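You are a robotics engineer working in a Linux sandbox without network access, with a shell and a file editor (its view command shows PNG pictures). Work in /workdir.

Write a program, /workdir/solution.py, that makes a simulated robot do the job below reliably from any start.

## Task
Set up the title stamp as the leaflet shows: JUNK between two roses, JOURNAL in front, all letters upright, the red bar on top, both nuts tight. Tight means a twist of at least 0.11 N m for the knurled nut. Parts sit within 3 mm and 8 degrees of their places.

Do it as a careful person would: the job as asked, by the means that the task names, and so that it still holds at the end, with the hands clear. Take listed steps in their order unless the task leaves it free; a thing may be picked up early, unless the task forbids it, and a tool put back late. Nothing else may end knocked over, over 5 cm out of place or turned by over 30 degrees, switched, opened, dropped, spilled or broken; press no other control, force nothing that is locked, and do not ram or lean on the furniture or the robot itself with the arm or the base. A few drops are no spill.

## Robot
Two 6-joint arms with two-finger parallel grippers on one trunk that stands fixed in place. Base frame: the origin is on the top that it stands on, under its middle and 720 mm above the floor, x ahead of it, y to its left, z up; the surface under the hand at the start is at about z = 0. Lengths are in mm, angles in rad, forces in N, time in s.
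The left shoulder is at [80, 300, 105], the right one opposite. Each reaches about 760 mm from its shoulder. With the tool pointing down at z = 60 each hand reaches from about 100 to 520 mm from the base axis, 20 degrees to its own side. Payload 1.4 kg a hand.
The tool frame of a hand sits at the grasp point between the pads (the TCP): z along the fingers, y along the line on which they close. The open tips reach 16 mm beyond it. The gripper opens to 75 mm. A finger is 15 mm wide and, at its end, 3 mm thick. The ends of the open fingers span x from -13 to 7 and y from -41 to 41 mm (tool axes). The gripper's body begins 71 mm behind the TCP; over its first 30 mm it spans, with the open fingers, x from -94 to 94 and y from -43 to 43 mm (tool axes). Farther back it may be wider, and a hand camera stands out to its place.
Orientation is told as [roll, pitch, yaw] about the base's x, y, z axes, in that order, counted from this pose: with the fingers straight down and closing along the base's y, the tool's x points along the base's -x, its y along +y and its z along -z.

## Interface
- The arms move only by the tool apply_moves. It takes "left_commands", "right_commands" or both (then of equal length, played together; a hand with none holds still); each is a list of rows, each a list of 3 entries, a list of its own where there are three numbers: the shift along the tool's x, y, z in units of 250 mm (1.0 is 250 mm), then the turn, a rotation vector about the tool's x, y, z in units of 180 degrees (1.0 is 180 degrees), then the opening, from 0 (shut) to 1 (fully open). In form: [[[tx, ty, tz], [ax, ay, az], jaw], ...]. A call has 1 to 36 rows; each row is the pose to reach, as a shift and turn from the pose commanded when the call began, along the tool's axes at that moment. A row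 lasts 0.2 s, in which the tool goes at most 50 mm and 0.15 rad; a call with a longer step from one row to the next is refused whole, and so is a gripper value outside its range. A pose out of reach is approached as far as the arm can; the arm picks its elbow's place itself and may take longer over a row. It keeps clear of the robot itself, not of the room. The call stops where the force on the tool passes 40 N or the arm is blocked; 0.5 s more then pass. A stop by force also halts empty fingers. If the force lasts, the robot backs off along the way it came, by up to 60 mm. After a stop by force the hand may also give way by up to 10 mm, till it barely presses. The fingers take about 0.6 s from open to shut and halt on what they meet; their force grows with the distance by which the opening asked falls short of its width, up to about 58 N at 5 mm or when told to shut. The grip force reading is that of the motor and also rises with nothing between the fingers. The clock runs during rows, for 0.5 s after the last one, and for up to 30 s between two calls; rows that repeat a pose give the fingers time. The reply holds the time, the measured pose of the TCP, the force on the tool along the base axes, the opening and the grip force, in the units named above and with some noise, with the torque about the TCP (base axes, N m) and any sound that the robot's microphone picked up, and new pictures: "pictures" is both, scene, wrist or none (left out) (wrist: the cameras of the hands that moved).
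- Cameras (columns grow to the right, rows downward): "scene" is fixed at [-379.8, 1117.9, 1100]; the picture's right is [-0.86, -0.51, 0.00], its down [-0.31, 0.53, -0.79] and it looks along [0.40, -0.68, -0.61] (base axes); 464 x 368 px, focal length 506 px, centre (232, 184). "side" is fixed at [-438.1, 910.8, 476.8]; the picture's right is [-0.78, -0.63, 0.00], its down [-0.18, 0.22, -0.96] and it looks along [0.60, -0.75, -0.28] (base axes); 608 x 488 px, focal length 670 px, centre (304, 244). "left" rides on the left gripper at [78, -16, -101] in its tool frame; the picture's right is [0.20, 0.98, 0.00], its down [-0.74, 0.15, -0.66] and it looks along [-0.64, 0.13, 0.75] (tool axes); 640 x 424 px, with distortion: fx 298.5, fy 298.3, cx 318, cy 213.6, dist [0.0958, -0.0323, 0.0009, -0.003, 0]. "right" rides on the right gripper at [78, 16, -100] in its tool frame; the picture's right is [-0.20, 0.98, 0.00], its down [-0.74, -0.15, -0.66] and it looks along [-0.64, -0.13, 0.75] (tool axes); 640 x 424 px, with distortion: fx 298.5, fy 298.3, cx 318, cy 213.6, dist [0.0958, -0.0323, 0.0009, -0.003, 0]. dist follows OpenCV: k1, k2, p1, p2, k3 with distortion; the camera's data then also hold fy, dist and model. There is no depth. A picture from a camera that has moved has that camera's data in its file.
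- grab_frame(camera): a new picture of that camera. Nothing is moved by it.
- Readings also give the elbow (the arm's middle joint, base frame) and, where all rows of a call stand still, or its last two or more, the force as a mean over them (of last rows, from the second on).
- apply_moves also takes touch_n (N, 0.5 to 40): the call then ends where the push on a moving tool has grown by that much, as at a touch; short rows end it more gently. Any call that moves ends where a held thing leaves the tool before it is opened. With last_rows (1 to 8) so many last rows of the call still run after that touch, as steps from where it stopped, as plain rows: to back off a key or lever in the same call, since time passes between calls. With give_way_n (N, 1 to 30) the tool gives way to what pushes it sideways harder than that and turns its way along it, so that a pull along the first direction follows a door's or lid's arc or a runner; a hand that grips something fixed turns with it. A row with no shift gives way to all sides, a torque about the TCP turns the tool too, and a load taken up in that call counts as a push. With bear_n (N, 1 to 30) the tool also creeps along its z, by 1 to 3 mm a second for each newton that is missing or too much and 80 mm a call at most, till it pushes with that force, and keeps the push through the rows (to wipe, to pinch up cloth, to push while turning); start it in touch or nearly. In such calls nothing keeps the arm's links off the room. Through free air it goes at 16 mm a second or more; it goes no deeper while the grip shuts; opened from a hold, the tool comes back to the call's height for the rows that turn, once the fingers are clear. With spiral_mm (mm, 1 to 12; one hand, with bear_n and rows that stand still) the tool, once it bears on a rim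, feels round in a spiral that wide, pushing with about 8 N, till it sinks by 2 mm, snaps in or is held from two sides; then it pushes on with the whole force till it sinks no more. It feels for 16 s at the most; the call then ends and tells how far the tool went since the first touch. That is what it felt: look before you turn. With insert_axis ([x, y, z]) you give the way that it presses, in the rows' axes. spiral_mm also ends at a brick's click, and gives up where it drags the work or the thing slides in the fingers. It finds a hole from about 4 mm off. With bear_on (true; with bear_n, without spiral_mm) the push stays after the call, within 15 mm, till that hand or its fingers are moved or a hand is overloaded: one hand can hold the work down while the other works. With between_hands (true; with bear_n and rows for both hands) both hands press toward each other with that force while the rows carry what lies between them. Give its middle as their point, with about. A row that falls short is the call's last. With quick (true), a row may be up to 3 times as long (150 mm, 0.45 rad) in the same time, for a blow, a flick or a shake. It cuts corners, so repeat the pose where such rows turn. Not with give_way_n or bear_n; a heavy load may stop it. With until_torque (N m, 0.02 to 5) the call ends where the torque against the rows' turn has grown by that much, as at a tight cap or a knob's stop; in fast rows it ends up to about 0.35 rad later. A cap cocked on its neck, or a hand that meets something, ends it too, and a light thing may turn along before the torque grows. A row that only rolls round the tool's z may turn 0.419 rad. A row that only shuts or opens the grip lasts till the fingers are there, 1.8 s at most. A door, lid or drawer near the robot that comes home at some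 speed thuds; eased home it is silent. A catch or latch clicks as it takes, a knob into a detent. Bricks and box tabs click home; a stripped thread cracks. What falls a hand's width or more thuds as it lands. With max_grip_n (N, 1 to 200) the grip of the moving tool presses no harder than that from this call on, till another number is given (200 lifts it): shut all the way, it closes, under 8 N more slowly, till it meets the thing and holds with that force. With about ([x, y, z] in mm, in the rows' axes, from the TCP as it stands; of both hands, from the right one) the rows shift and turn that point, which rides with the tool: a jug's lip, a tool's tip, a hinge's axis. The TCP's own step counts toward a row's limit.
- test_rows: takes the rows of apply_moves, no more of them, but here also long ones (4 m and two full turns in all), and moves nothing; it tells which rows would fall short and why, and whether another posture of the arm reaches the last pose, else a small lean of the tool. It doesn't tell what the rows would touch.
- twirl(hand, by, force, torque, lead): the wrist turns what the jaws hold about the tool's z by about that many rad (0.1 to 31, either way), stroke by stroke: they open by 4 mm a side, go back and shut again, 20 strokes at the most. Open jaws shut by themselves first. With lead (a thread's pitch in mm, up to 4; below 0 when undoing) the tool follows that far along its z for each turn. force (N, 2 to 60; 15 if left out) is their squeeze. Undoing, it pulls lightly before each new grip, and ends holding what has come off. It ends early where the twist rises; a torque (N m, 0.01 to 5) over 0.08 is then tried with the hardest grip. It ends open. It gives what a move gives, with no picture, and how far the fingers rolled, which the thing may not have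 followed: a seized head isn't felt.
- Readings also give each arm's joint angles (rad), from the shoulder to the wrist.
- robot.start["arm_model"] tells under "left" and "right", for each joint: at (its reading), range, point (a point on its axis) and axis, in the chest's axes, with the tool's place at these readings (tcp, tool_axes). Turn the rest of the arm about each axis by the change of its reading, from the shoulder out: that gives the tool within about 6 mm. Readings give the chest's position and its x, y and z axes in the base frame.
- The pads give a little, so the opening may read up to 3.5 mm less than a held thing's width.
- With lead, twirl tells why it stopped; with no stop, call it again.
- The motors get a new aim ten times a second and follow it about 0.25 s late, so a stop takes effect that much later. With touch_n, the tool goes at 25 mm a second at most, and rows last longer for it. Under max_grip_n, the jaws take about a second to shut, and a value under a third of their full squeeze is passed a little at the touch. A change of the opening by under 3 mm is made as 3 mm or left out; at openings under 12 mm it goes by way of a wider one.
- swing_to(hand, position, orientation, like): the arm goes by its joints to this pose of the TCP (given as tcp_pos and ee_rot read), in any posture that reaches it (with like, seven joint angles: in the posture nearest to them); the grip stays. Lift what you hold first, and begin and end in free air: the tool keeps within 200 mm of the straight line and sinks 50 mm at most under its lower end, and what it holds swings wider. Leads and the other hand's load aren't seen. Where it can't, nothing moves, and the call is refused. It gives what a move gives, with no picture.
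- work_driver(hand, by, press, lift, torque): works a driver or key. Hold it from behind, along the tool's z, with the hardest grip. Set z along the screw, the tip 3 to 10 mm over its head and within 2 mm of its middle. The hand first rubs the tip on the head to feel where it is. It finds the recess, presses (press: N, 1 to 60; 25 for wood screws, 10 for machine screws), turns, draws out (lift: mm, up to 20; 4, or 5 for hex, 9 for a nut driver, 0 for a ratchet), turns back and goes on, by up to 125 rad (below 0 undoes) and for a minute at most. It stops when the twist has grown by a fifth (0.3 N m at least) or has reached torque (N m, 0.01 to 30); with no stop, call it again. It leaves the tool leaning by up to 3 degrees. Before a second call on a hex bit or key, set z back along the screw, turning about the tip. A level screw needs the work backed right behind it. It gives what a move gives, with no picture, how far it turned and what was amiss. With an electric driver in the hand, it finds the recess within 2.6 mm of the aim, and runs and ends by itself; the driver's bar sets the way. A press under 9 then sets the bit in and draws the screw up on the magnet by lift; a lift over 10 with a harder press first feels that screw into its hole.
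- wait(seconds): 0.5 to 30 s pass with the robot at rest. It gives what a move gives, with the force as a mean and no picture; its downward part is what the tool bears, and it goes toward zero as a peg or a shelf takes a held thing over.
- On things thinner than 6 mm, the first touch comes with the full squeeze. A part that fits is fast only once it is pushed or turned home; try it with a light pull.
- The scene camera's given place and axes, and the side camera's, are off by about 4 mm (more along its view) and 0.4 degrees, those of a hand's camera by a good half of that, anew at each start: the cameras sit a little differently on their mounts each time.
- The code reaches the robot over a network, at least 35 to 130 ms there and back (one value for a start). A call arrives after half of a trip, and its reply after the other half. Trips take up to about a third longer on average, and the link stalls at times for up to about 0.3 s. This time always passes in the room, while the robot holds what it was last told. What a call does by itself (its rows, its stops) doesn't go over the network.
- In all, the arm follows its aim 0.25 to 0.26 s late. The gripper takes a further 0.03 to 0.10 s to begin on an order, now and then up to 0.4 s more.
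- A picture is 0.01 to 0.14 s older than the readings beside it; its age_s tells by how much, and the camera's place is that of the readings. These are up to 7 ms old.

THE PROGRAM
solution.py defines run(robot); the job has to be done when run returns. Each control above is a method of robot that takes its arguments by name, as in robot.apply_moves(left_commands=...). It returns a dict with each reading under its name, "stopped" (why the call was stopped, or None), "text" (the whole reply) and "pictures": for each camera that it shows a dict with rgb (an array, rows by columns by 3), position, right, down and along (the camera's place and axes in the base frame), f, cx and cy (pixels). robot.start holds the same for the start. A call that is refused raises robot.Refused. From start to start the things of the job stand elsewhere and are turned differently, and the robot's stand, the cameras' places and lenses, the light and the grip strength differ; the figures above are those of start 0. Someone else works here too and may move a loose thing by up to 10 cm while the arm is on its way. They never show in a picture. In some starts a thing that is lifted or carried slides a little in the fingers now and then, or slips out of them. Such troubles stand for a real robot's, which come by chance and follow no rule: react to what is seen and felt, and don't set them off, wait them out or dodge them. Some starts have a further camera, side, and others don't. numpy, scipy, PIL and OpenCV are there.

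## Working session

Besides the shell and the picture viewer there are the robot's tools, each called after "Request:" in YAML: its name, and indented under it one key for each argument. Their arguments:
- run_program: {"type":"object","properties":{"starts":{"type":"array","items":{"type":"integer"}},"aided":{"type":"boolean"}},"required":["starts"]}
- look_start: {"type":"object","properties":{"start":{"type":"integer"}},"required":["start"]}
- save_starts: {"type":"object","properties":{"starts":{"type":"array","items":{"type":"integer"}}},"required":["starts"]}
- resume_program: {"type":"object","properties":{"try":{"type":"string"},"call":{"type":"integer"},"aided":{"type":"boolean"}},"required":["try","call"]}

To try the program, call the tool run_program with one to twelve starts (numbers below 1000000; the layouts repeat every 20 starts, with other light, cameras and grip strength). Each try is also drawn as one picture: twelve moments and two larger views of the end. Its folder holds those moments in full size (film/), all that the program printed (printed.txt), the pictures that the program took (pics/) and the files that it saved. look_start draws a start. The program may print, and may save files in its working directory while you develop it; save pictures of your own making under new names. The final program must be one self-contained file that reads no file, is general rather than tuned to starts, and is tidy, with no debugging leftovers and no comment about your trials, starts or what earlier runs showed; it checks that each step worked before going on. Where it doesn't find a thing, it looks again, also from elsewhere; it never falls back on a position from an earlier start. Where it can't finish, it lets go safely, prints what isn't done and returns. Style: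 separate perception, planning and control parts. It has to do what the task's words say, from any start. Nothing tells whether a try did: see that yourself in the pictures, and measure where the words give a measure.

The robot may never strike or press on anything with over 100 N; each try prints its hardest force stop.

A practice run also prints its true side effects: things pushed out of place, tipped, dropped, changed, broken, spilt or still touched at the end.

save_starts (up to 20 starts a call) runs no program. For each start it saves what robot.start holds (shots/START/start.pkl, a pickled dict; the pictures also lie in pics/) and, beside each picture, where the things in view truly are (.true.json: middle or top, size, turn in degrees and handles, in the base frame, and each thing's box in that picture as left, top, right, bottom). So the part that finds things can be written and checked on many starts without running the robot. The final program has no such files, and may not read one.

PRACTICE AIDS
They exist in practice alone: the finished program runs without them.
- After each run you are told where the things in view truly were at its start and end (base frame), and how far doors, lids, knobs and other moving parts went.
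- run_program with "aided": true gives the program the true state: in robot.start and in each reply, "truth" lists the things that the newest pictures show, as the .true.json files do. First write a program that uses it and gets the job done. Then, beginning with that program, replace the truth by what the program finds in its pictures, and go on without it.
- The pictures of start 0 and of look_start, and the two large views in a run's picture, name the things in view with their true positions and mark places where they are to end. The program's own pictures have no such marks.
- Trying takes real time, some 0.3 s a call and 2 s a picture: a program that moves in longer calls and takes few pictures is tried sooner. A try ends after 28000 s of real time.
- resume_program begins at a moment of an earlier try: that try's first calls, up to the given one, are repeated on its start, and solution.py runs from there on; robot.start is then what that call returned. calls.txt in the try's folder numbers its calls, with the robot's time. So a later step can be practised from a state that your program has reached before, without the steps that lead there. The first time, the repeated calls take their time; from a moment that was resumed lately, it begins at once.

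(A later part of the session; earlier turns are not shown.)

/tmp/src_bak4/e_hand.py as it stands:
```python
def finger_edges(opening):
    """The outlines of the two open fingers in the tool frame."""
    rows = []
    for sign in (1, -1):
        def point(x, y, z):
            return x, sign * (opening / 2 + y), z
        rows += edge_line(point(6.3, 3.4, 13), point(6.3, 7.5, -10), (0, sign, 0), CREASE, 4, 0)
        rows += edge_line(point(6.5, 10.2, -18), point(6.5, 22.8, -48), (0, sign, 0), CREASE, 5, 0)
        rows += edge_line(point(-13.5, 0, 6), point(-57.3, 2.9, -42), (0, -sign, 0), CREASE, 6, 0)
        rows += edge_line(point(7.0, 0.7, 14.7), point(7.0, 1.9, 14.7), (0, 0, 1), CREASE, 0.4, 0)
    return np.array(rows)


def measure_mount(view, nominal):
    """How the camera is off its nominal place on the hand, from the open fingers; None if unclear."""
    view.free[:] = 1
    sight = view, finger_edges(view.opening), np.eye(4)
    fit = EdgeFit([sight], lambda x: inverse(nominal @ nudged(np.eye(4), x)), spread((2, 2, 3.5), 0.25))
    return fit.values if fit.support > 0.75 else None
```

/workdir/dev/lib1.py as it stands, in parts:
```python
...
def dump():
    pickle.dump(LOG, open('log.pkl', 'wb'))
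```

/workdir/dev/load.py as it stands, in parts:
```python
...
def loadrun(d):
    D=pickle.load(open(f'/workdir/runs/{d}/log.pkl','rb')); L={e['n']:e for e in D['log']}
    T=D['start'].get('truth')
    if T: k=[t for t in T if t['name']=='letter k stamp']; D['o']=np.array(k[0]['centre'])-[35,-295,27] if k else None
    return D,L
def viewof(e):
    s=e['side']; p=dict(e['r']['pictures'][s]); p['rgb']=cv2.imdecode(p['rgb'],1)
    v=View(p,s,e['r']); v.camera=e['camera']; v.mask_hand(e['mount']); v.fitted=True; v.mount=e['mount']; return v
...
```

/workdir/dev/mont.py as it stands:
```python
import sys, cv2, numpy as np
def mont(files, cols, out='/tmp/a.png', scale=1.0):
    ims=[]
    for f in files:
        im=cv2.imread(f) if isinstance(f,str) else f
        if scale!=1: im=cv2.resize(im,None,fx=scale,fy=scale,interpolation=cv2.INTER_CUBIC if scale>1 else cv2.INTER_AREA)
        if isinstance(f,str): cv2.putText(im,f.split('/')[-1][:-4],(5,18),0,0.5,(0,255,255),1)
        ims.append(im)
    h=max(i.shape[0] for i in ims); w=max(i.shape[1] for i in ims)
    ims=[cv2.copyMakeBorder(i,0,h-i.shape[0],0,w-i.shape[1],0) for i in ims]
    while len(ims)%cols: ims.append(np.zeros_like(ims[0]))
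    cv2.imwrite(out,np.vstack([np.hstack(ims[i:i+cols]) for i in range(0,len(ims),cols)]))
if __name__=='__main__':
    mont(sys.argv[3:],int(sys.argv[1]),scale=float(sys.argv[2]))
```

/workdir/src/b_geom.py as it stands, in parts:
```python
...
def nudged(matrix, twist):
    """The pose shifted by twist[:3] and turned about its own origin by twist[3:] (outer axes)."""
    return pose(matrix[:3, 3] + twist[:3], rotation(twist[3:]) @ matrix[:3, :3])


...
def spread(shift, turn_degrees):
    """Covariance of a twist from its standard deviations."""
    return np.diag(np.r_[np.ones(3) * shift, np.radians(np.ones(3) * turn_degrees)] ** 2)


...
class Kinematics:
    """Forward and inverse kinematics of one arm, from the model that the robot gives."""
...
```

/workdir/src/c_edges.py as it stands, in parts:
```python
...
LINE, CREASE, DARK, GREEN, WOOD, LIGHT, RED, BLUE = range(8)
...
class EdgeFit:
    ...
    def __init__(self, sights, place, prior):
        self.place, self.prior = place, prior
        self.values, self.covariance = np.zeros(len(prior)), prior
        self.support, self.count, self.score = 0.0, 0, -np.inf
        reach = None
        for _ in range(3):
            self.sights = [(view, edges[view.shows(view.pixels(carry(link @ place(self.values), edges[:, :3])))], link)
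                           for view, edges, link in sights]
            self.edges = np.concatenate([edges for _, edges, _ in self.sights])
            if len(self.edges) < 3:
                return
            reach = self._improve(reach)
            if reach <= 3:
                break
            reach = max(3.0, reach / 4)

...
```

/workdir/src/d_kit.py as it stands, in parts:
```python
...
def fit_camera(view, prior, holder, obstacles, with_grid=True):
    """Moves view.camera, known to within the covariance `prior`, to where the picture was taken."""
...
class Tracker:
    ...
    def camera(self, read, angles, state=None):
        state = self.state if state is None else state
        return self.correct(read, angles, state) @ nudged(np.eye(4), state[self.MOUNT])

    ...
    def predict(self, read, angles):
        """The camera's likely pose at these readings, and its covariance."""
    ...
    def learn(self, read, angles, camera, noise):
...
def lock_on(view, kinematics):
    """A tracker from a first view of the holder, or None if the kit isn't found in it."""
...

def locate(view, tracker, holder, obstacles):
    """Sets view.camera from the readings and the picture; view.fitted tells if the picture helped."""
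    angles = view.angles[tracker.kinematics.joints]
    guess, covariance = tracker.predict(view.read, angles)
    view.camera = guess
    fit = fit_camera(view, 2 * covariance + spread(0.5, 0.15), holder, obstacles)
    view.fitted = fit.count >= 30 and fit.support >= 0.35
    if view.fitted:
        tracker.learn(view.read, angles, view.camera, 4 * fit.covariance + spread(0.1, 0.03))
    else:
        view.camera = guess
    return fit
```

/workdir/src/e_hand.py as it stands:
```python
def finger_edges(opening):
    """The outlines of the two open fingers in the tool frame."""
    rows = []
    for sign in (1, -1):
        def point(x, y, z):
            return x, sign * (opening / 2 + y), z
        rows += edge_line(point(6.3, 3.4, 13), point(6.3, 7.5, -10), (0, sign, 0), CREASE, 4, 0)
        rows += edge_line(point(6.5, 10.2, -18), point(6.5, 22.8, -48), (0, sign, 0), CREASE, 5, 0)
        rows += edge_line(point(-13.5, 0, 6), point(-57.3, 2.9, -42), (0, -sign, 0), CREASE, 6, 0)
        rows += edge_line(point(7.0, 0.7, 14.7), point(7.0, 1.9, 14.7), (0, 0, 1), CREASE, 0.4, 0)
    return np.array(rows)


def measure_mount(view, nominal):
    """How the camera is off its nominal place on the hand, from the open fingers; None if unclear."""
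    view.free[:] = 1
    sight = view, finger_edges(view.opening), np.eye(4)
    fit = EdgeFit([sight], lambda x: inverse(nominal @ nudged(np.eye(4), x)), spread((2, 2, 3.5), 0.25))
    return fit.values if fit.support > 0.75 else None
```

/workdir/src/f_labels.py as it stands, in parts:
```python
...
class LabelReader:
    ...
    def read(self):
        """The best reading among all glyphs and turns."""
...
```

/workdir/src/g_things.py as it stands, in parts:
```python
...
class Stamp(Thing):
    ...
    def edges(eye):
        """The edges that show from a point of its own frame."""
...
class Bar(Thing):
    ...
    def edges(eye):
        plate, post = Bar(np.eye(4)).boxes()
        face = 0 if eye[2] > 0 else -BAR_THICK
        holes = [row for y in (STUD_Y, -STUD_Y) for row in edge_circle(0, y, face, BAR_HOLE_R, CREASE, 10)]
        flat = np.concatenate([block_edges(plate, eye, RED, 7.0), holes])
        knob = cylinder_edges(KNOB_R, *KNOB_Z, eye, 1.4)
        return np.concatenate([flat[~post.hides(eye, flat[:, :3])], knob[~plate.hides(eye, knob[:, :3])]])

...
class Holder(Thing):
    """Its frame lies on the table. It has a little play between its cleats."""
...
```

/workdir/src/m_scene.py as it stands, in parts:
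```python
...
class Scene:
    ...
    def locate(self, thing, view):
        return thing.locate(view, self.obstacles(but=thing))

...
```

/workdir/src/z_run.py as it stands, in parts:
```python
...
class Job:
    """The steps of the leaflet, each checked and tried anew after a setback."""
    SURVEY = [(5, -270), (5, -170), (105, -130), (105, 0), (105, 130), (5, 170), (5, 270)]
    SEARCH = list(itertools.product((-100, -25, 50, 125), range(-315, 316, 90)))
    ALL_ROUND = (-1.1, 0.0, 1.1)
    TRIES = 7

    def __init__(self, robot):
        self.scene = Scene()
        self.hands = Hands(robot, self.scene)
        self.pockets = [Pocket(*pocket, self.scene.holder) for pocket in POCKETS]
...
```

```bash
cd /workdir && cat dev/dbg.py dev/build.sh exp/rec.py dev/sum.py dev/show.sh dev/load.py; ls runs | tail -30; df -h /workdir | tail -1
```

```text
# ---- development only ----
import pickle as _pickle, traceback as _tb, time as _time
LOG = []
_F = open("dbg.txt", "w") if __name__ != "__main__" else None
np.set_printoptions(suppress=True, linewidth=200, precision=1)
def dbg(*a):
    print(*a, file=_F, flush=True)
def _fmt(t): return np.r_[t[:3], np.degrees(t[3:])]
_O = [None]; _T0 = _time.time()
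class _Spy:
    def __init__(s, robot):
        s.robot = robot; s.start = robot.start; s.Refused = robot.Refused; s.old = []
        if 'REPLAY' in globals():
            D = _pickle.load(open(f'/workdir/runs/{REPLAY[0]}/log.pkl', 'rb')); s.start = D['start']; s.old = D['log'][:REPLAY[1]]
        T = [t for t in s.start.get('truth', []) if 'stamp' in t['name']]
        if T:
            c = np.array([t['centre'] for t in T]); k = [t for t in T if t['name'] == 'letter k stamp']
            _O[0] = np.array(k[0]['centre']) - [35, -295, 27] if k else None
    def __getattr__(s, name):
        def f(**kw):
            if len(LOG) < len(s.old):
                r = dict(s.old[len(LOG)]['r']); r['pictures'] = {k: {**p, 'rgb': cv2.imdecode(p['rgb'], 1)} for k, p in r['pictures'].items()}
            else:
                r = getattr(s.robot, name)(**kw)
            e = dict(n=len(LOG) + 1, name=name, kw=kw, r={k: v for k, v in r.items() if k != 'pictures'})
            e['r']['pictures'] = {k: {**p, 'rgb': cv2.imencode('.png', p['rgb'])[1]} for k, p in r.get('pictures', {}).items()}
            LOG.append(e)
            return r
        return f
def _truth_of(thing, r):
    T = r.get('truth')
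    if not T or _O[0] is None: return ''
    key = {'rose stamp': 'rose'}.get(str(thing), 'letter ' + thing.glyph.lower() if getattr(thing, 'glyph', None) else str(thing))
    c = thing.boxes()[0].middle[:3, 3] if not isinstance(thing, Bar) else carry(thing.pose, (0, 0, 12))
    T = sorted((t for t in T if key in t['name']), key=lambda t: np.linalg.norm(t['centre'] - _O[0] - c))
    return f"TRUE d={T[0]['centre'] - _O[0] - c} tilt {T[0]['tilt']} vs {np.degrees(tilt_of(thing.pose)):.0f}" if T else 'TRUE -'
_call = Arm._play
def _logged_call(self, rows, look, kw):
    res = _call(self, rows, look, kw)
    e = LOG[-1]; r = self.reply; s = self.side
    e.update(side=s, tool=self.tool, command=self.command, camera=self.view.camera if look else None, mount=self.mount, grip=self.grip, holder=self.scene.holder.pose,
             load=str(self.load) if self.load else None, things=[copy.deepcopy(t.__dict__) | {'cls': type(t).__name__, 'held': t is self.load} for t in self.scene.things])
    up = self.tool[:3, :3] @ TOOL_DOWN; yaw = yaw_of(up)
    extra = {k: v for k, v in r.items() if not k.startswith(('left_', 'right_', 'chest', 'stopped')) and 'joints allow' not in k and k not in ('text', 'time', 'pictures', 'truth')}
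    opts = ''.join(' ' + k[:5] for k in ('touch_n', 'bear_n', 'spiral_mm', 'until_torque') if k in kw)
    dbg(f"#{e['n']} t={r['time']:.0f} {s[0]}{opts} {'PIC' if look else ''}{'' if not look or self.view.fitted else '(nofit)'} {self.tool[:3,3]} y={np.degrees(yaw):.0f} {np.degrees(turn_of(rotation((0,0,-yaw))@up))[:2]} "
        f"F={r[s+'_wrist_force']} w={r[s+'_width']} {(r['stopped'] or '')[:90]} {extra or ''} {'REACH' if 'reach' in r['text'] else ''}"
        + (f" m={carry(self.load.pose, HANDLING[type(self.load)].marks).ravel()} {_truth_of(self.load, r)}" if self.load and look else ''))
    return res
Arm._play = _logged_call
_init = Setback.__init__
def _setback(self, *a):
    _init(self, *a); dbg('SETBACK', *a)
Setback.__init__ = _setback
_transfer = Hands.transfer
def _logged_transfer(self, p):
    dbg(f'== {p.thing} {p.arm.side} {p.thing.pose[:3, 3]} -> {p.seat.goal(p.index)[:3, 3]} tilt {np.degrees(tilt_of(p.thing.pose)):.0f}>{np.degrees(tilt_of(p.seat.goal(p.index))):.0f} slant {np.degrees(slant_of(p.thing.pose @ p.grasp.pose)):.0f}>{np.degrees(slant_of(p.seat.goal(p.index) @ p.grasp.pose)):.0f} w{p.grasp.width:.0f}+{p.grasp.room} cost {p.cost:.1f} holder {_fmt(twist_to(np.eye(4), self.scene.holder.pose))[[0, 1, 5]]} wall {_time.time() - _T0:.0f}')
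    _transfer(self, p)
Hands.transfer = _logged_transfer
_add = Scene.add
def _logged_add(self, t):
    was = len(self.missing); _add(self, t)
    if was or len(LOG) > 14: dbg(f'NOTE found {t} at {t.middle()} tilt {np.degrees(tilt_of(t.pose)):.0f} missing {was}>{len(self.missing)}', _truth_of(t, LOG[-1]['r']))
Scene.add = _logged_add
_run = run
def run(robot):
    robot = _Spy(robot)
    try:
        _run(robot)
    except Exception:
        dbg(_tb.format_exc()); print(_tb.format_exc()[-300:])
    finally:
        dbg(f'END wall {_time.time() - _T0:.0f} cpu {_time.process_time():.0f}')
        _pickle.dump(dict(start=robot.start, log=LOG), open('log.pkl', 'wb'))
#!/bin/bash
# usage: build.sh [final] [extra file]
cd /workdir
if [ "$1" = final ]; then cat src/[a-z]_*.py > solution.py; else cat src/[a-y]_*.py ${1:-src/z_run.py} dev/dbg.py > solution.py; fi
python3 -c "import ast;ast.parse(open('solution.py').read())" && wc -l solution.py
exec(open('/workdir/src/z_run.py').read())
# the whole job, with drops made on purpose to test the recovery
import zlib
DROPS = dict(stamps=2, bar=0.6, nut=0.8)
_Job = Job
class Job(_Job):
    def __init__(self, robot):
        super().__init__(robot)
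        rng = np.random.default_rng(zlib.crc32(robot.start['pictures']['left']['rgb'].tobytes()))
        hands = self.hands; count = collections.Counter()
        due = {(Stamp, int(i)) for i in rng.choice(14, DROPS['stamps'], replace=False)}
        if rng.random() < DROPS['bar']: due.add((Bar, 0))
        if rng.random() < DROPS['nut']: due.add((Nut, int(rng.integers(2))))
        travel, transfer = hands.travel, hands.transfer; state = {}
        def my_transfer(plan):
            kind = type(plan.thing); state['drop'] = False
            if plan.thing.is_upright():
                state['drop'] = (kind, count[kind]) in due; count[kind] += 1
            transfer(plan)
        def my_travel(arm, goal, opening=None):
            if arm.load and state.get('drop'):
                state['drop'] = False
                way, start = [], arm.tool
                for g in plan_route(arm, goal, self.scene.obstacles(but=arm.load)):
                    way += arm.between(start, g, 8); start = g
                k = int(rng.integers(len(way))); dbg(f'NOTE DROP {arm.load} at {way[k][:3, 3]}')
                arm.move(eased(arm, way[k])); arm.move(opening=arm.span + 3.5); arm.move(opening=0, hold=2)
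            travel(arm, goal, opening)
        hands.travel, hands.transfer = my_travel, my_transfer
# compact summary of runs: setbacks, outside moves, slips
exec(open('/workdir/dev/load.py').read())
import re
def short(n): return n.replace('letter ','').replace(' stamp','').replace('knurled ','').replace('pressure ','')
np.set_printoptions(precision=1)
for d in sys.argv[1:]:
    D,L=loadrun(d); lines=open(f'/workdir/runs/{d}/dbg.txt').read().split('\n'); print('==',d,lines[-2]); out=[]; n=0
    for l in lines:
        if l.startswith('#'): n=int(l.split()[0][1:])
        if l.startswith(('SETBACK','NOTE','Traceback')): out.append((n,l[:110]))
    o=D.get('o')
    if o is not None:
        P=[[t['name'],np.array(t['centre'],float)-o,0] for t in D['start']['truth']]; prev=None
        for n,e in L.items():
            T=e['r'].get('truth') or []
            if e.get('camera') is None: continue
            for name in set(t['name'] for t in T):
                cs=[(np.array(t['centre'],float)-o,t) for t in T if t['name']==name]; ps=[p for p in P if p[0]==name]
                if not ps or len(cs)>len(ps): continue
                order=min(itertools.permutations(ps,len(cs)),key=lambda q:sum(np.linalg.norm(p[1]-c[0])**.5 for p,c in zip(q,cs)))
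                for p,(c,t) in zip(order,cs):
                    if np.linalg.norm(c-p[1])>4:
                        near=min(np.linalg.norm(L[m]['tool'][:3,3]-p[1]) for m in range(max(1,p[2]),n+1) if 'tool' in L[m])
                        if near>40: out.append((n,f'MOVED {short(name)} {p[1]} -> {c} tilt {t["tilt"]} (hand {near:.0f} off)'))
                    p[1],p[2]=c,n
            h=[t for t in things_of(e) if t.held]
            if h:
                t,dd=truth_near(e,o,h[0])
                if t is None: continue
                g=inverse(e['tool']); c=carry(g,t['centre']-o); rel=t['tilt']-np.degrees(tilt_of(h[0].pose))
                if prev is not None and prev[0]==e['load'] and np.linalg.norm(c-prev[1])>2.2: out.append((n,f'SLID {h[0]} by(tool) {c-prev[1]} tilt {t["tilt"]} z{e["tool"][2,3]:.0f} w{e["r"][e["side"]+"_width"]}'))
                prev=(e['load'],c)
            else: prev=None
    last=None;k=0
    for n,l in sorted(out):
        if l[:22]!=last and k<14: print('  #%d %s'%(n,l)); k+=1
        last=l[:22]
#!/bin/bash
# show.sh run from to
awk -v a="$2" -v b="$3" '/^#/{n=substr($1,2)+0} n>=a && n<=b' /workdir/runs/$1/dbg.txt | sed -E 's/stopped in row ([0-9]+)[^=]*(m=|$)/STOP\1 \2/; s/  +/ /g; s/\[ /[/g; s/ t=[0-9]+//; s/TRUE //; s/touch/T/; s/PIC/P/; s/ \]/]/g; s/, /,/g' | cut -c1-${4:-175}
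import glob, pickle, sys, time
sys.path.insert(0,'/workdir/dev')
from mont import mont
for f in sorted(glob.glob('/workdir/src/[a-y]_*.py')): exec(compile(open(f).read(),f,'exec'))
np.set_printoptions(suppress=True, linewidth=170, precision=2)
def nominal(side):
    g=SIDES[side]
    return pose((78.33,-16.35*g,-100.95 if g>0 else -99.95),Rotation.from_matrix(np.array([[.203*g,.9792,0],[-.7388,.153*g,-.6563],[-.6427,.1333*g,.7545]]).T).as_matrix())
def bgr(v,sc=1):
    im=(v.image[...,::-1]*255).astype(np.uint8)
    return cv2.resize(im,None,fx=sc,fy=sc,interpolation=cv2.INTER_CUBIC) if sc!=1 else im.copy()
def dots(im,uv,col=(0,0,255),sc=1,r=1):
    for u in uv:
        if np.abs(u).max()<2000: cv2.circle(im,tuple(np.round(((u+.5)*sc-.5)*16).astype(int)),int(16*r),col,-1,cv2.LINE_AA,4)
    return im
def drawfit(fit,sc=1,im=None,k=0):
    v,ed,link=fit.sights[k]; i0=sum(len(x[1]) for x in fit.sights[:k])
    if im is None: im=bgr(v,sc)
    uv=v.pixels(carry(link@fit.place(fit.values),ed[:,:3]))
    if fit.count: m=fit.met[i0:i0+len(ed)]; dots(im,uv[m],(0,255,0),sc); dots(im,uv[~m],(0,0,255),sc)
    return im
def crop(im,u,h,sc=1):
    u=((np.clip(u,0,(640,424))+.5)*sc).astype(int); h=int(h*sc); return cv2.copyMakeBorder(im,h,h,h,h,0)[u[1]:u[1]+2*h,u[0]:u[0]+2*h].copy()
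def text(im,s,y=18): cv2.putText(im,s,(5,y),0,.55,(0,255,255),1,cv2.LINE_AA); return im
S5=(0,2,3,5,6,8,9,12,13,14,16,18)
def log5(s):
    L=pickle.load(open(f'/workdir/runs/005_start{s}/log.pkl','rb'))
    T=L[0]['r']['truth']; o=np.array([T[0]['centre'][0]-35,T[0]['centre'][1]-295,0]); V=[]
    for e in L[1:]:
        for k,p in e['r']['pictures'].items():
            v=View(p,k,e['r']); v.tag=e['tag']; v.truth=e['r']['truth']; v.mask_hand(nominal(k)); V.append(v)
    return L[0]['r'],o,V
def posed5(s):
    P=pickle.load(open('/tmp/poses5.pkl','rb')); st,o,V=log5(s)
    for side in SIDES:
        W=[v for v in V if v.side==side]; W=W[1:]+W[:1]
        for v,e in zip(W,P[s,side]): v.camera=e[3]
    return st,o,V
def tname(t): return '*' if 'rose' in t['name'] else t['name'].split()[1].upper()
def loadrun(d):
    D=pickle.load(open(f'/workdir/runs/{d}/log.pkl','rb')); L={e['n']:e for e in D['log']}
    T=D['start'].get('truth')
    if T: k=[t for t in T if t['name']=='letter k stamp']; D['o']=np.array(k[0]['centre'])-[35,-295,27] if k else None
    return D,L
def viewof(e):
    s=e['side']; p=dict(e['r']['pictures'][s]); p['rgb']=cv2.imdecode(p['rgb'],1)
    v=View(p,s,e['r']); v.camera=e['camera']; v.mask_hand(e['mount']); v.fitted=True; v.mount=e['mount']; return v
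def scatter(x,y,title,xr=None,yr=None,W=560,H=300,col=None):
    x=np.array(x);y=np.array(y); xr=xr or (x.min()-1e-6,x.max()+1e-6); yr=yr or (y.min()-1e-6,y.max()+1e-6)
    im=np.full((H,W,3),255,np.uint8); px=lambda a:int((a-xr[0])/(xr[1]-xr[0])*(W-20)+10); py=lambda b:int(H-10-(b-yr[0])/(yr[1]-yr[0])*(H-20))
    cv2.line(im,(px(0),0),(px(0),H),(190,190,190)); cv2.line(im,(0,py(0)),(W,py(0)),(190,190,190)); cv2.rectangle(im,(0,0),(W-1,H-1),(0,0,0))
    for i,(a,b) in enumerate(zip(x,y)): cv2.circle(im,(px(a),py(b)),2,(200,0,0) if col is None else col[i],-1)
    cv2.putText(im,f'{title} x[{xr[0]:.2f},{xr[1]:.2f}] y[{yr[0]:.2f},{yr[1]:.2f}]',(5,15),0,.45,(0,0,200),1,cv2.LINE_AA); return im
def things_of(e):
    out=[]
    for t in e['things']:
        c=globals()[t['cls']]; o=c.__new__(c); o.__dict__.update(t); out.append(o)
    return out
def truth_near(e,o,thing):
    key={'rose stamp':'rose'}.get(str(thing),'letter '+thing.glyph.lower() if getattr(thing,'glyph',None) else str(thing))
    c=thing.boxes()[0].middle[:3,3] if not isinstance(thing,Bar) else carry(thing.pose,(0,0,12))
    T=sorted((t for t in e['r'].get('truth') or [] if key in t['name']),key=lambda t:np.linalg.norm(t['centre']-o-c))
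    return (T[0],T[0]['centre']-o-c) if T else (None,None)
016_start4
016_start6
017_start3
018_start0
018_start13
019_start0
020_start10
020_start12
020_start13
020_start14
020_start15
020_start17
020_start18
020_start19
020_start3
020_start6
020_start7
020_start9
021_start17
021_start19
021_start21
021_start22
021_start24
021_start25
021_start26
021_start28
021_start31
021_start32
021_start34
021_start36
/dev/vda        252G   21G   61G  26% /
```

```bash
cd /workdir && cat /tmp/f6.py /tmp/f7.py; dev/show.sh 021_start31 1 16 150
```

```text
exec(open('/workdir/dev/load.py').read())
D,L=loadrun(sys.argv[1]); o=D['o']; side=sys.argv[2]; ims=[]
for n,e in L.items():
    if e.get('side')==side and e.get('camera') is not None and n<=int(sys.argv[3]):
        r=e['r']; d=e['tool'][:3,3]-(np.array(r[side+'_tcp_pos'])-o)
        print(n,e['tool'][:3,3].round(0),d.round(1),end=' ; ')
for n in map(int,sys.argv[4:]):
    v=viewof(L[n]); h=Holder(); fit=fit_camera(v,spread(.5,.15),h,boxes_of(things_of(L[n]))); print('\n',n,fit.support,fit.count)
    v=viewof(L[n]); im=drawfit(fit)
    for t in things_of(L[n]): dots(im,v.project(t.pose[None,:3,3]),(255,0,255),r=3)
    ims.append(text(im,str(n)))
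if ims: mont(ims,2)
exec(open('/workdir/dev/load.py').read())
import random
def solid(fit):
    m=fit.edges[:,9]!=LINE
    return (fit.met[m].mean() if fit.count and m.any() else 0), int(m.sum())
R=[]
for d in sys.argv[1:]:
    D,L=loadrun(d); E=[e for n,e in L.items() if e.get('camera') is not None and n>3 and n<700]; random.seed(0)
    for e in random.sample(E,min(45,len(E))):
        h=Holder(); h.pose=e['holder']; B=boxes_of(things_of(e)); v=viewof(e); c=v.camera; row=[]
        for sh in ((0,0,0),(20,0,0),(-20,0,0),(0,20,0),(0,-20,0)):
            v.camera=pose(sh)@c; f=fit_camera(v,spread(.7,.2),h,B); row+=[solid(f)[0]]
            if not any(sh): k=solid(f)[1]; su=f.support
        R.append((d,e['n'],k,su,row,e['tool'][:3,3].round()))
    del D,L
own=np.array([r[4][0] for r in R]); alt=np.array([max(r[4][1:]) for r in R])
print('own',np.percentile(own,[0,1,5,20,50]),'alt',np.percentile(alt,[50,80,95,99,100]),'n',np.percentile([r[2] for r in R],[0,1,5,50]))
for r in sorted(R,key=lambda r:r[4][0]-max(r[4][1:]))[:14]: print(r[0],r[1],r[2],round(r[3],2),np.round(r[4],2),r[5])
#1 l P(nofit) [270.5 109.9 152.4] y=-17 [-0.4 0.] F=[1.7,-2.5,0.1] w=0.0 
#2 l [-41.8 343.4 140.] y=-3 [0.3 -0.4] F=[0.7,-0.4,0.4] w=0.0 
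#3 r P(nofit) [269.7 -111.2 149.1] y=17 [0.4 0.2] F=[-1.2,-1.8,-0.7] w=0.0 
#4 r P [4.7 -266.1 133.5] y=-0 [0.1 -0.1] F=[1.8,0.2,1.2] w=0.0 
#5 r P [7.6 -169.3 130.7] y=0 [0.2 -0.3] F=[-2.6,-0.7,-1.3] w=0.0 
#6 r P [102. -121.5 131.9] y=-0 [0. -0.1] F=[0.9,0.7,1.1] w=0.0 
#7 r P [88.1 -1.7 128.2] y=0 [5.1 -5.9] F=[-2.7,-2.1,-1.0] w=0.0 
#8 r [-78.8 -289.3 140.4] y=-6 [-0.1 -0.4] F=[1.0,0.3,0.0] w=0.0 
#9 l P [96.2 138.3 130.1] y=-0 [-0.4 -0.4] F=[-3.5,1.1,-1.9] w=0.0 
#10 l P [-0.5 170.1 129.6] y=0 [-0.1 0.5] F=[2.8,-1.4,0.8] w=0.0 
#12 l P [-0.9 266.9 130.3] y=0 [-0.2 0.2] F=[2.0,0.6,0.8] w=0.0 
== rose stamp left [35.1 295.3 48.] -> [21. 47.5 48.] tilt 0>0 slant 0>0 w14+16 cost 0.9 holder [0. 0. 0.] wall 27
#15 l P [29.8 295. 80.5] y=0 [-0.2 -0.3] F=[-1.1,0.1,1.0] w=30.0 
#16 l T P [29.8 293.9 52.7] y=-0 [-0. 0.5] F=[2.3,-0.8,-0.2] w=30.0 
```

```bash
cd /workdir && for s in 17 21 22 25 32 36; do echo == $s; awk '/^#/{n=$1} /^(SETBACK|NOTE|Traceback)/{print n,$0}' runs/021_start$s/dbg.txt | cut -c1-150 | head -24; done
```

```text
== 17
#17 NOTE DROP rose stamp at [ 22.  148.1 102.4]
#21 SETBACK the rose stamp slipped out
#29 NOTE found stamp at [ 11.5 117.7  13.2] tilt 89 missing 1>0 TRUE d=[ 0.5  0.3 -0.2] tilt 90 vs 89
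#42 NOTE found stamp at [112.9 270.8  13.2] tilt 90 missing 1>0 TRUE d=[ 0.1  0.2 -0.2] tilt 90 vs 90
#55 NOTE found rose stamp at [110.6 271.7  27. ] tilt 0 missing 1>0 TRUE d=[-0.6  0.3  0. ] tilt 0 vs 0
#223 NOTE DROP stamp R at [ 13.  -92.4 121.9]
#227 SETBACK the stamp R slipped out
#259 NOTE found stamp A at [-45.8 145.1  21. ] tilt 0 missing 1>1 TRUE d=[11.8 -0.1  6. ] tilt 34 vs 0
#267 NOTE found stamp E at [ 34.9 195.   27. ] tilt 0 missing 1>1 TRUE -
#499 SETBACK it wasn't found
#635 SETBACK it wasn't found
#768 SETBACK it wasn't found
#898 SETBACK it wasn't found
#1034 SETBACK it wasn't found
#1170 SETBACK it wasn't found
#1195 SETBACK the stamp A isn't where it was
#1315 SETBACK the hand missed the stamp A
#1321 NOTE found stamp at [-42.1 145.9  21.2] tilt 114 missing 1>0 TRUE d=[ 0.1  0.1 -0.2] tilt 115 vs 114
#1336 NOTE found stamp at [113.8 269.1  13.1] tilt 89 missing 1>0 TRUE d=[ 0.2 -0.1 -0.1] tilt 90 vs 89
#1342 SETBACK the hand can't get at the stamp
#1349 SETBACK the hand can't get at the stamp
#1356 SETBACK the hand can't get at the stamp
#1363 SETBACK the hand can't get at the stamp
#1370 SETBACK the hand can't get at the stamp
== 21
#49 NOTE DROP stamp U at [-67.3 -53.4 102.9]
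#53 SETBACK the stamp U slipped out
#66 NOTE found stamp at [-59.8 -81.7  13.2] tilt 89 missing 1>0 TRUE d=[-0.2 -0.3 -0.2] tilt 90 vs 89
#80 NOTE found stamp at [ 112.2 -269.2   12.8] tilt 88 missing 1>0 TRUE d=[-0.2  0.2  0.2] tilt 90 vs 88
#94 NOTE found stamp U at [ 109.6 -270.6   27. ] tilt 0 missing 1>0 TRUE d=[0.4 0.6 0. ] tilt 0 vs 0
#220 NOTE DROP stamp R at [ -6.7 -41.7 122.7]
#224 SETBACK the stamp R slipped out
#238 NOTE found stamp at [-70.2 -66.1  13.3] tilt 91 missing 1>0 TRUE d=[ 0.2  0.1 -0.3] tilt 90 vs 91
#256 NOTE found stamp R at [112.4 271.   27. ] tilt 0 missing 1>0 TRUE d=[0.6 0.  0. ] tilt 0 vs 0
#326 NOTE DROP pressure bar at [  4.7  -0.  106.5]
#330 SETBACK the pressure bar slipped out
#623 SETBACK it wasn't found
#759 SETBACK it wasn't found
#895 SETBACK it wasn't found
#1032 SETBACK it wasn't found
#1168 SETBACK it wasn't found
#1304 SETBACK it wasn't found
== 22
#77 NOTE DROP stamp N at [ 20.8  -8.1 115.5]
#81 SETBACK the stamp N slipped out
#87 NOTE found stamp N at [20.9 -9.3 27. ] tilt 0 missing 1>0 TRUE d=[0.1 0.3 0. ] tilt 0 vs 0
#162 NOTE DROP stamp R at [  19.4 -105.2  120.9]
#166 SETBACK the stamp R slipped out
#174 NOTE found stamp at [   4.9 -117.9   16.8] tilt 102 missing 1>0 TRUE d=[ 0.1 -0.1  0.2] tilt 101 vs 102
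#186 NOTE found stamp at [ 113.7 -269.7   12.9] tilt 90 missing 1>0 TRUE d=[ 0.3 -0.3  0.1] tilt 90 vs 90
#201 NOTE found stamp at [ 114.6 -299.1   12.9] tilt 90 missing 1>0 TRUE d=[-0.6  0.1  0.1] tilt 90 vs 90
#217 NOTE found stamp R at [ 110.6 -270.8   27. ] tilt 0 missing 1>0 TRUE d=[-0.6 -0.2  0. ] tilt 0 vs 0
#271 NOTE DROP pressure bar at [93.6 -0.5 91.4]
#275 SETBACK the pressure bar slipped out
#280 NOTE found pressure bar at [98.1 -0.1 40.2] tilt 1 missing 1>0 TRUE d=[-1.   0.1  0.3] tilt 0 vs 1
#305 NOTE DROP knurled nut at [ 32.4 100.8  96.6]
#309 SETBACK the knurled nut slipped out
#314 NOTE found knurled nut at [ 36.1 112.2  11.5] tilt 0 missing 1>0 TRUE d=[-0.1 -0.2  0.5] tilt 0 vs 0
#402 SETBACK no grasp was found for it
#404 SETBACK no grasp was found for it
#406 SETBACK no grasp was found for it
#408 SETBACK no grasp was found for it
#410 SETBACK no grasp was found for it
#412 SETBACK no grasp was found for it
#414 SETBACK no grasp was found for it
== 25
#126 NOTE DROP stamp O at [-22.8 223.6 102.8]
#130 SETBACK the stamp O slipped out
#159 NOTE found stamp at [-49.2 232.4  18.9] tilt 106 missing 1>0 TRUE d=[ 0.2 -0.4  0.1] tilt 106 vs 106
#442 SETBACK it wasn't found
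#583 SETBACK it wasn't found
#724 SETBACK it wasn't found
#862 SETBACK it wasn't found
#1003 SETBACK it wasn't found
#1145 SETBACK it wasn't found
#1189 NOTE DROP stamp A at [-22.1   4.7 103.6]
#1355 SETBACK it wasn't found
#1496 SETBACK it wasn't found
#1637 SETBACK it wasn't found
#1778 SETBACK it wasn't found
#1916 SETBACK it wasn't found
#2057 SETBACK it wasn't found
#2198 SETBACK it wasn't found
#2338 SETBACK it wasn't found
#2479 SETBACK it wasn't found
#2620 SETBACK it wasn't found
#2761 SETBACK it wasn't found
#2902 SETBACK it wasn't found
#3043 SETBACK it wasn't found
#3184 SETBACK it wasn't found
== 32
#178 NOTE DROP stamp U at [-70.  -85.2  93.8]
#182 SETBACK the stamp U slipped out
#200 NOTE found stamp at [-63.6 -48.5  12.9] tilt 91 missing 1>0 TRUE d=[-0.4  0.5  0.1] tilt 90 vs 91
#214 NOTE found stamp at [ 115.5 -270.9   12.5] tilt 91 missing 1>0 TRUE d=[-0.5 -0.1  0.5] tilt 90 vs 91
#219 SETBACK the hand can't get at the stamp
#235 NOTE found stamp at [ 115.  -263.7   12.3] tilt 91 missing 1>0 TRUE d=[ 0.  -0.3  0.7] tilt 90 vs 91
#252 NOTE found stamp U at [115.6 268.5  27. ] tilt 0 missing 1>0 TRUE d=[0.4 0.5 0. ] tilt 0 vs 0
#362 NOTE DROP stamp U at [-60.9 -61.3 103.5]
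#366 SETBACK the stamp U slipped out
#455 NOTE found stamp at [-134.6  -64.6    7.2] tilt 91 missing 1>0 TRUE d=[ 0.6 -0.4 -0.2] tilt 90 vs 91
#475 NOTE found stamp at [ 115.6 -268.    12.6] tilt 91 missing 1>0 TRUE d=[-0.6  0.   0.4] tilt 90 vs 91
#488 NOTE found stamp U at [ 113.4 -272.9   27. ] tilt 0 missing 1>0 TRUE d=[-0.4 -0.1  0. ] tilt 0 vs 0
#560 NOTE DROP pressure bar at [ 26.7   0.  102.9]
#564 SETBACK the pressure bar slipped out
#572 NOTE found pressure bar at [69.5  0.5 18.8] tilt 123 missing 1>0 TRUE d=[-0.6 -0.2 -0. ] tilt 124 vs 123
#584 NOTE found pressure bar at [114.9 298.9  18. ] tilt 102 missing 1>0 TRUE d=[-0.6  0.1 -0. ] tilt 102 vs 102
#596 NOTE found pressure bar at [ 99.1 262.1  36.3] tilt 18 missing 1>0 TRUE d=[ 0.4  0.4 -0.3] tilt 18 vs 18
#602 SETBACK the pressure bar slipped out
#645 NOTE found pressure bar at [31.1 84.2 66.5] tilt 16 missing 1>0 TRUE d=[0.  0.5 0.6] tilt 16 vs 16
#756 SETBACK the knurled nut isn't where it was
#1041 SETBACK it wasn't found
#1182 SETBACK it wasn't found
#1326 SETBACK it wasn't found
#1473 SETBACK it wasn't found
== 36
#100 NOTE DROP stamp N at [-24.5 179.1 121.6]
#104 SETBACK the stamp N slipped out
#160 NOTE found stamp N at [-20.  179.4  36. ] tilt 0 missing 1>0 TRUE d=[-0.   0.6  0. ] tilt 0 vs 0
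#160 NOTE found stamp E at [ 35. 195.  27.] tilt 0 missing 0>0 TRUE -
#212 NOTE DROP stamp J at [-24.6 226.1 116.4]
#216 SETBACK the stamp J slipped out
#253 NOTE found stamp at [-63.8 216.7  13. ] tilt 89 missing 1>0 TRUE d=[-0.2  0.3  0. ] tilt 90 vs 89
#265 NOTE found stamp J at [110.2 271.4  27. ] tilt 0 missing 1>0 TRUE d=[-0.2  0.6  0. ] tilt 0 vs 0
#334 SETBACK the stamp N isn't where it was
#594 SETBACK it wasn't found
#729 SETBACK it wasn't found
#864 SETBACK it wasn't found
#999 SETBACK it wasn't found
#1134 SETBACK it wasn't found
#1269 SETBACK it wasn't found
#1288 SETBACK the stamp A doesn't sit right
#1339 NOTE found stamp at [-24.7 131.8  22. ] tilt 90 missing 1>0 TRUE d=[-0.3  0.2  0. ] tilt 90 vs 90
#1352 NOTE found stamp at [117.1 269.6  12.9] tilt 90 missing 1>0 TRUE d=[-1.1  0.4  0.1] tilt 90 vs 90
#1364 NOTE found stamp A at [105.1 270.3  27. ] tilt 0 missing 1>0 TRUE d=[-0.1  0.7  0. ] tilt 0 vs 0
#1388 SETBACK something is in the way of the stamp A
#1400 NOTE found stamp A at [-70.6 -28.8  27. ] tilt 0 missing 1>0 TRUE d=[-0.4 -0.2  0. ] tilt 0 vs 0
#1423 SETBACK something is in the way of the stamp A
#1432 NOTE found stamp A at [-70.4 -59.2  27. ] tilt 0 missing 1>0 TRUE d=[0.4 0.2 0. ] tilt 0 vs 0
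#1454 SETBACK something is in the way of the stamp A
```

```bash
cd /workdir && export OMP_NUM_THREADS=1 && cat > /tmp/g1.py <<'EOF'
# offline: replay the first views of each arm through lock_on / locate and compare with the truth
exec(open('/workdir/dev/load.py').read())
import os
def first_views(d):
    f=f'/tmp/first_{d}.pkl'
    if not os.path.exists(f):
        D,L=loadrun(d); pickle.dump((D['start'],D['o'],{n:e for n,e in L.items() if n<=22}),open(f,'wb'))
    return pickle.load(open(f,'rb'))
def solid(fit):
    m=fit.edges[:,9]!=LINE
    return (fit.met[m].mean() if fit.count and m.any() else 0), int(m.sum())
if __name__=='__main__':
  for d in sys.argv[1:]:
    st,o,L=first_views(d); tr={}; row=[]
    for n,e in L.items():
        if e.get('camera') is None or n>12: continue
        s=e['side']; v=viewof(e); was=v.camera; v.camera=v.read
        if s not in tr:
            t=lock_on(v,Kinematics(st,s))
            if t: tr[s]=t
            continue
        a=v.angles[tr[s].kinematics.joints]; g,c=copy.deepcopy(tr[s]).predict(v.read,a)
        fit=locate(v,tr[s],Holder(),[])
        def ground(c): return c[:3,3]+c[:3,2]*(-c[2,3]/c[2,2])
        row.append(f"{n}{s[0]} off{(ground(v.camera)-ground(g))[:2].round(0)} sd{np.sqrt(np.diag(c))[:2].round(0)} sol{solid(fit)[0]:.2f}/{solid(fit)[1]}"+('' if v.fitted else ' NOFIT')+('' if np.linalg.norm(was[:3,3]-v.camera[:3,3])<3 else ' DIFF'))
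    print(d,' | '.join(row[i] for i in (0,1,4) if i<len(row)), [r for r in row if 'DIFF' in r or 'NOFIT' in r].__len__())
EOF
python3 /tmp/g1.py 021_start31 021_start19 021_start24 021_start26 021_start28 021_start34 020_start{3,6,7,9,10,12,13,14,15,17,18,19} 2>&1 | cut -c1-200
```

```text
021_start31 4r off[5. 5.] sd[5. 3.] sol0.12/167 | 5r off[10. -0.] sd[1. 1.] sol0.88/264 | 9l off[ 1. 10.] sd[2. 3.] sol0.97/64 2
021_start19 5r off[-7.  0.] sd[5. 3.] sol0.91/170 | 6r off[-0. -1.] sd[1. 1.] sol0.89/274 | 10l off[ 0. -0.] sd[2. 3.] sol0.99/67 0
021_start24 5r off[1. 2.] sd[5. 3.] sol0.85/172 | 6r off[ 1. -1.] sd[1. 1.] sol0.89/280 | 10l off[ 2. -2.] sd[2. 3.] sol0.99/72 0
021_start26 4r off[14.  2.] sd[8. 5.] sol0.91/173 | 5r off[1. 0.] sd[1. 1.] sol0.93/303 | 9l off[-1.  1.] sd[3. 3.] sol1.00/55 0
021_start28 5r off[-2. -1.] sd[4. 3.] sol0.91/169 | 6r off[ 1. -0.] sd[1. 1.] sol0.89/278 | 10l off[ 1. -1.] sd[2. 2.] sol0.99/81 0
021_start34 5r off[5. 1.] sd[4. 2.] sol0.88/173 | 6r off[-0. -0.] sd[1. 1.] sol0.91/285 | 10l off[ 2. -0.] sd[2. 2.] sol0.97/67 0
020_start3 5r off[-8. -1.] sd[7. 4.] sol0.93/169 | 7r off[ 0. -1.] sd[1. 1.] sol0.90/281 | 11l off[ 1. -1.] sd[2. 3.] sol1.00/56 0
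020_start6 4r off[12.  2.] sd[8. 5.] sol0.89/161 | 6r off[1. 0.] sd[1. 1.] sol0.91/273 | 9r off[-2. -2.] sd[2. 1.] sol1.00/46 0
020_start7 5r off[-3.  0.] sd[5. 3.] sol0.93/175 | 6r off[ 0. -0.] sd[1. 1.] sol0.93/283 | 10l off[ 2. -0.] sd[2. 3.] sol0.97/66 0
020_start9 5r off[-1.  2.] sd[5. 3.] sol0.86/179 | 6r off[ 0. -0.] sd[1. 1.] sol0.88/290 | 10l off[2. 2.] sd[2. 3.] sol1.00/65 0
020_start10 5r off[-2.  2.] sd[5. 3.] sol0.91/175 | 6r off[ 1. -1.] sd[1. 1.] sol0.92/275 | 10l off[2. 1.] sd[2. 3.] sol1.00/55 0
020_start12 5r off[2. 0.] sd[4. 2.] sol0.88/171 | 6r off[ 0. -2.] sd[1. 1.] sol0.95/283 | 10l off[2. 1.] sd[2. 2.] sol0.98/63 0
020_start13 5r off[-12.  -1.] sd[7. 4.] sol0.88/168 | 7r off[-1.  0.] sd[1. 1.] sol0.86/274 | 11l off[ 0. -0.] sd[2. 3.] sol1.00/61 0
020_start14 5r off[ 7. -2.] sd[4. 3.] sol0.87/166 | 6r off[-0. -2.] sd[1. 1.] sol0.87/278 | 10l off[ 1. -0.] sd[2. 2.] sol0.97/68 0
020_start15 5r off[-2.  2.] sd[5. 3.] sol0.85/170 | 6r off[1. 0.] sd[1. 1.] sol0.85/280 | 10l off[2. 3.] sd[2. 3.] sol1.00/61 0
020_start17 4r off[1. 1.] sd[4. 2.] sol0.89/178 | 5r off[ 1. -0.] sd[1. 1.] sol0.91/289 | 9l off[ 3. -0.] sd[2. 2.] sol1.00/58 0
020_start18 5r off[-3.  1.] sd[5. 3.] sol0.90/177 | 6r off[0. 1.] sd[1. 1.] sol0.92/293 | 10l off[ 1. -5.] sd[2. 3.] sol0.92/61 0
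020_start19 5r off[-7.  0.] sd[5. 3.] sol0.92/166 | 6r off[-0. -1.] sd[1. 1.] sol0.90/277 | 10l off[ 1. -0.] sd[2. 3.] sol0.98/66 0
```

```bash
cd /workdir && export OMP_NUM_THREADS=1 && cp -r src /tmp/src_bak5 && python3 - <<'EOF'
p='src/d_kit.py'; s=open(p).read()
old=s[s.index('def locate(view, tracker, holder, obstacles):'):]
new='''def met_off_grid(fit):
    """Which of a fit's edges were met, leaving out the grid, which looks the same one square off."""
    return fit.met[fit.edges[:, 9] != LINE]


def locate(view, tracker, holder, obstacles):
    """Sets view.camera from the readings and the picture; view.fitted tells if the picture helped."""
    angles = view.angles[tracker.kinematics.joints]
    guess, covariance = tracker.predict(view.read, angles)
    view.camera = guess
    fit = fit_camera(view, 2 * covariance + spread(0.5, 0.15), holder, obstacles)
    view.fitted = fit.count >= 30 and fit.support >= 0.35
    if not view.fitted or (len(met_off_grid(fit)) >= 15 and met_off_grid(fit).mean() < 0.45):
        view.camera = guess
        fit_camera(view, 4 * covariance + spread((7, 7, 1), 0.3), holder, obstacles, with_grid=False)
        fit = fit_camera(view, spread(1.5, 0.4), holder, obstacles)
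        view.fitted = fit.support >= 0.6 and met_off_grid(fit).sum() >= 30 and met_off_grid(fit).mean() > 0.75
    if view.fitted:
        tracker.learn(view.read, angles, view.camera, 4 * fit.covariance + spread(0.1, 0.03))
    else:
        view.camera = guess
    return fit

'''
open(p,'w').write(s.replace(old,new))
p='src/z_run.py'; s=open(p).read()
s=s.replace("SURVEY = [(5, -270), (5, -170), (105, -130), (105, 0), (105, 130), (5, 170), (5, 270)]","SURVEY = [(5, -170), (5, -270), (105, -130), (105, 0), (105, 130), (5, 170), (5, 270)]")
open(p,'w').write(s)
EOF
python3 /tmp/g1.py 021_start31 021_start26 020_start13 2>&1 | cut -c1-200; tail -c 200 src/d_kit.py | cat -A | tail -4; head -3 src/e_hand.py | cat -A
```

```text
021_start31 4r off[25.  5.] sd[5. 3.] sol0.87/135 DIFF | 5r off[-0. -1.] sd[1. 1.] sol0.87/259 | 9l off[ 1. 10.] sd[2. 3.] sol0.97/64 1
021_start26 4r off[14.  2.] sd[8. 5.] sol0.91/173 | 5r off[1. 0.] sd[1. 1.] sol0.93/303 | 9l off[-1.  1.] sd[3. 3.] sol1.00/55 0
020_start13 5r off[-12.  -1.] sd[7. 4.] sol0.88/168 | 7r off[-1.  0.] sd[1. 1.] sol0.86/274 | 11l off[ 0. -0.] sd[2. 3.] sol1.00/61 0
    else:$
        view.camera = guess$
    return fit$
$
def finger_edges(opening):$
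    """The outlines of the two open fingers in the tool frame."""$
    rows = []$
```

```bash
cd /workdir && export OMP_NUM_THREADS=1 && cat > /tmp/g2.py <<'EOF'
__name__='x'
exec(open('/tmp/g1.py').read())
rng=np.random.default_rng(0); res=collections.defaultdict(collections.Counter); t0=time.time()
for d in sys.argv[1:]:
    st,o,L=first_views(d); tr={}
    for n,e in L.items():
        if e.get('camera') is None or n>13: continue
        s=e['side']; v=viewof(e); v.camera=v.read
        if s not in tr:
            t=lock_on(v,Kinematics(st,s))
            if t: tr[s]=t; k0=0
            continue
        a=v.angles[tr[s].kinematics.joints]; g,c=copy.deepcopy(tr[s]).predict(v.read,a)
        locate(v,tr[s],Holder(),[]); true=v.camera
        key=(s[0],tuple(int(x) for x in np.round(e['tool'][:2,3]/45)))
        if e['tool'][2,3]<110: continue
        if key[1] in ((0,-6),(2,-3),(2,0),(0,6)): continue
        cc=c if s=='left' and key[1][0]==2 else spread((5,3,2),1.0)
        for k in range(3):
            v.camera=nudged(true,np.r_[rng.uniform(-18,18),rng.uniform(-13,13),rng.normal()*2,np.radians(rng.normal(size=3)*.7)])
            fit_camera(v,4*cc+spread((7,7,1),.3),Holder(),[],with_grid=False); fit=fit_camera(v,spread(1.5,.4),Holder(),[])
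            ok=fit.support>=.6 and met_off_grid(fit).sum()>=30 and met_off_grid(fit).mean()>.75
            right=np.linalg.norm(v.camera[:3,3]-true[:3,3])<3
            res[key][('right' if right else 'WRONG')+('' if ok else '-rej')]+=1
            if ok and not right: print(d,n,key,v.camera[:3,3]-true[:3,3],met_off_grid(fit).mean())
for k,v in res.items(): print(k,dict(v))
print(time.time()-t0)
EOF
python3 /tmp/g2.py 021_start31 021_start19 021_start24 021_start26 021_start28 021_start34 020_start{3,6,7,9,10,12,13,14,15,17,18,19} 2>&1 | cut -c1-200 | tail -30
```

```text
020_start6 9 ('r', (2, 3)) [  0.25 -19.72   0.2 ] 1.0
('r', (0, -4)) {'right': 53, 'WRONG-rej': 1}
('l', (2, 3)) {'right': 51}
('l', (0, 4)) {'right': 51, 'right-rej': 3}
('r', (2, 3)) {'WRONG': 1, 'right': 1, 'WRONG-rej': 1}
43.37594747543335
```

```bash
cd /workdir && export OMP_NUM_THREADS=1 && python3 - <<'EOF'
p='src/d_kit.py'; s=open(p).read()
old=s[s.index('def met_off_grid(fit):'):]
new='''def locate(view, tracker, holder, obstacles):
    """Sets view.camera from the readings and the picture; view.fitted tells if the picture helped.

    The grid looks the same one square off, so a fit counts only if the other edges bear it out.
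    """
    angles = view.angles[tracker.kinematics.joints]
    guess, covariance = tracker.predict(view.read, angles)

    def search_near():
        fit = fit_camera(view, 2 * covariance + spread(0.5, 0.15), holder, obstacles)
        solid = fit.met[fit.edges[:, 9] != LINE]
        return fit.count >= 30 and fit.support >= 0.35 and (len(solid) < 15 or solid.mean() > 0.45) and fit

    def search_far():
        fit_camera(view, 4 * covariance + spread((7, 7, 1), 0.3), holder, obstacles, with_grid=False)
        fit = fit_camera(view, spread(1.5, 0.4), holder, obstacles)
        solid = fit.met[fit.edges[:, 9] != LINE]
        return fit.support >= 0.6 and solid.sum() >= 30 and solid.mean() > 0.7 and fit

    for search in (search_near, search_far) if covariance[:2, :2].trace() < 2.5 ** 2 else (search_far, search_near):
        view.camera = guess
        found = search()
        if found:
            tracker.learn(view.read, angles, view.camera, 4 * found.covariance + spread(0.1, 0.03))
            view.fitted = True
            return
    view.camera = guess


'''
open(p,'w').write(s.replace(old,new))
p='src/c_edges.py'; s=open(p).read()
s=s.replace("""            if len(self.edges) < 3:
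                return
""","""            if len(self.edges) < 3:
                self.met, self.support, self.count = np.zeros(len(self.edges), bool), 0.0, 0
                return
""")
open(p,'w').write(s)
p='/tmp/g1.py'; s=open(p).read()
s=s.replace("fit=locate(v,tr[s],Holder(),[])","v.fitted=False; locate(v,tr[s],Holder(),[]); w=copy.copy(v); fit=fit_camera(w,spread(.3,.1),Holder(),[])")
open(p,'w').write(s)
EOF
python3 /tmp/g1.py 021_start31 021_start19 021_start24 021_start26 021_start28 021_start34 020_start{3,6,7,9,10,12,13,14,15,17,18,19} 2>&1 | awk '{print $1,$NF}' | tr '\n' ' '
```

```text
021_start31 1 021_start19 0 021_start24 0 021_start26 0 021_start28 0 021_start34 0 020_start3 0 020_start6 0 020_start7 0 020_start9 0 020_start10 0 020_start12 0 020_start13 0 020_start14 0 020_start15 0 020_start17 0 020_start18 0 020_start19 0 
```

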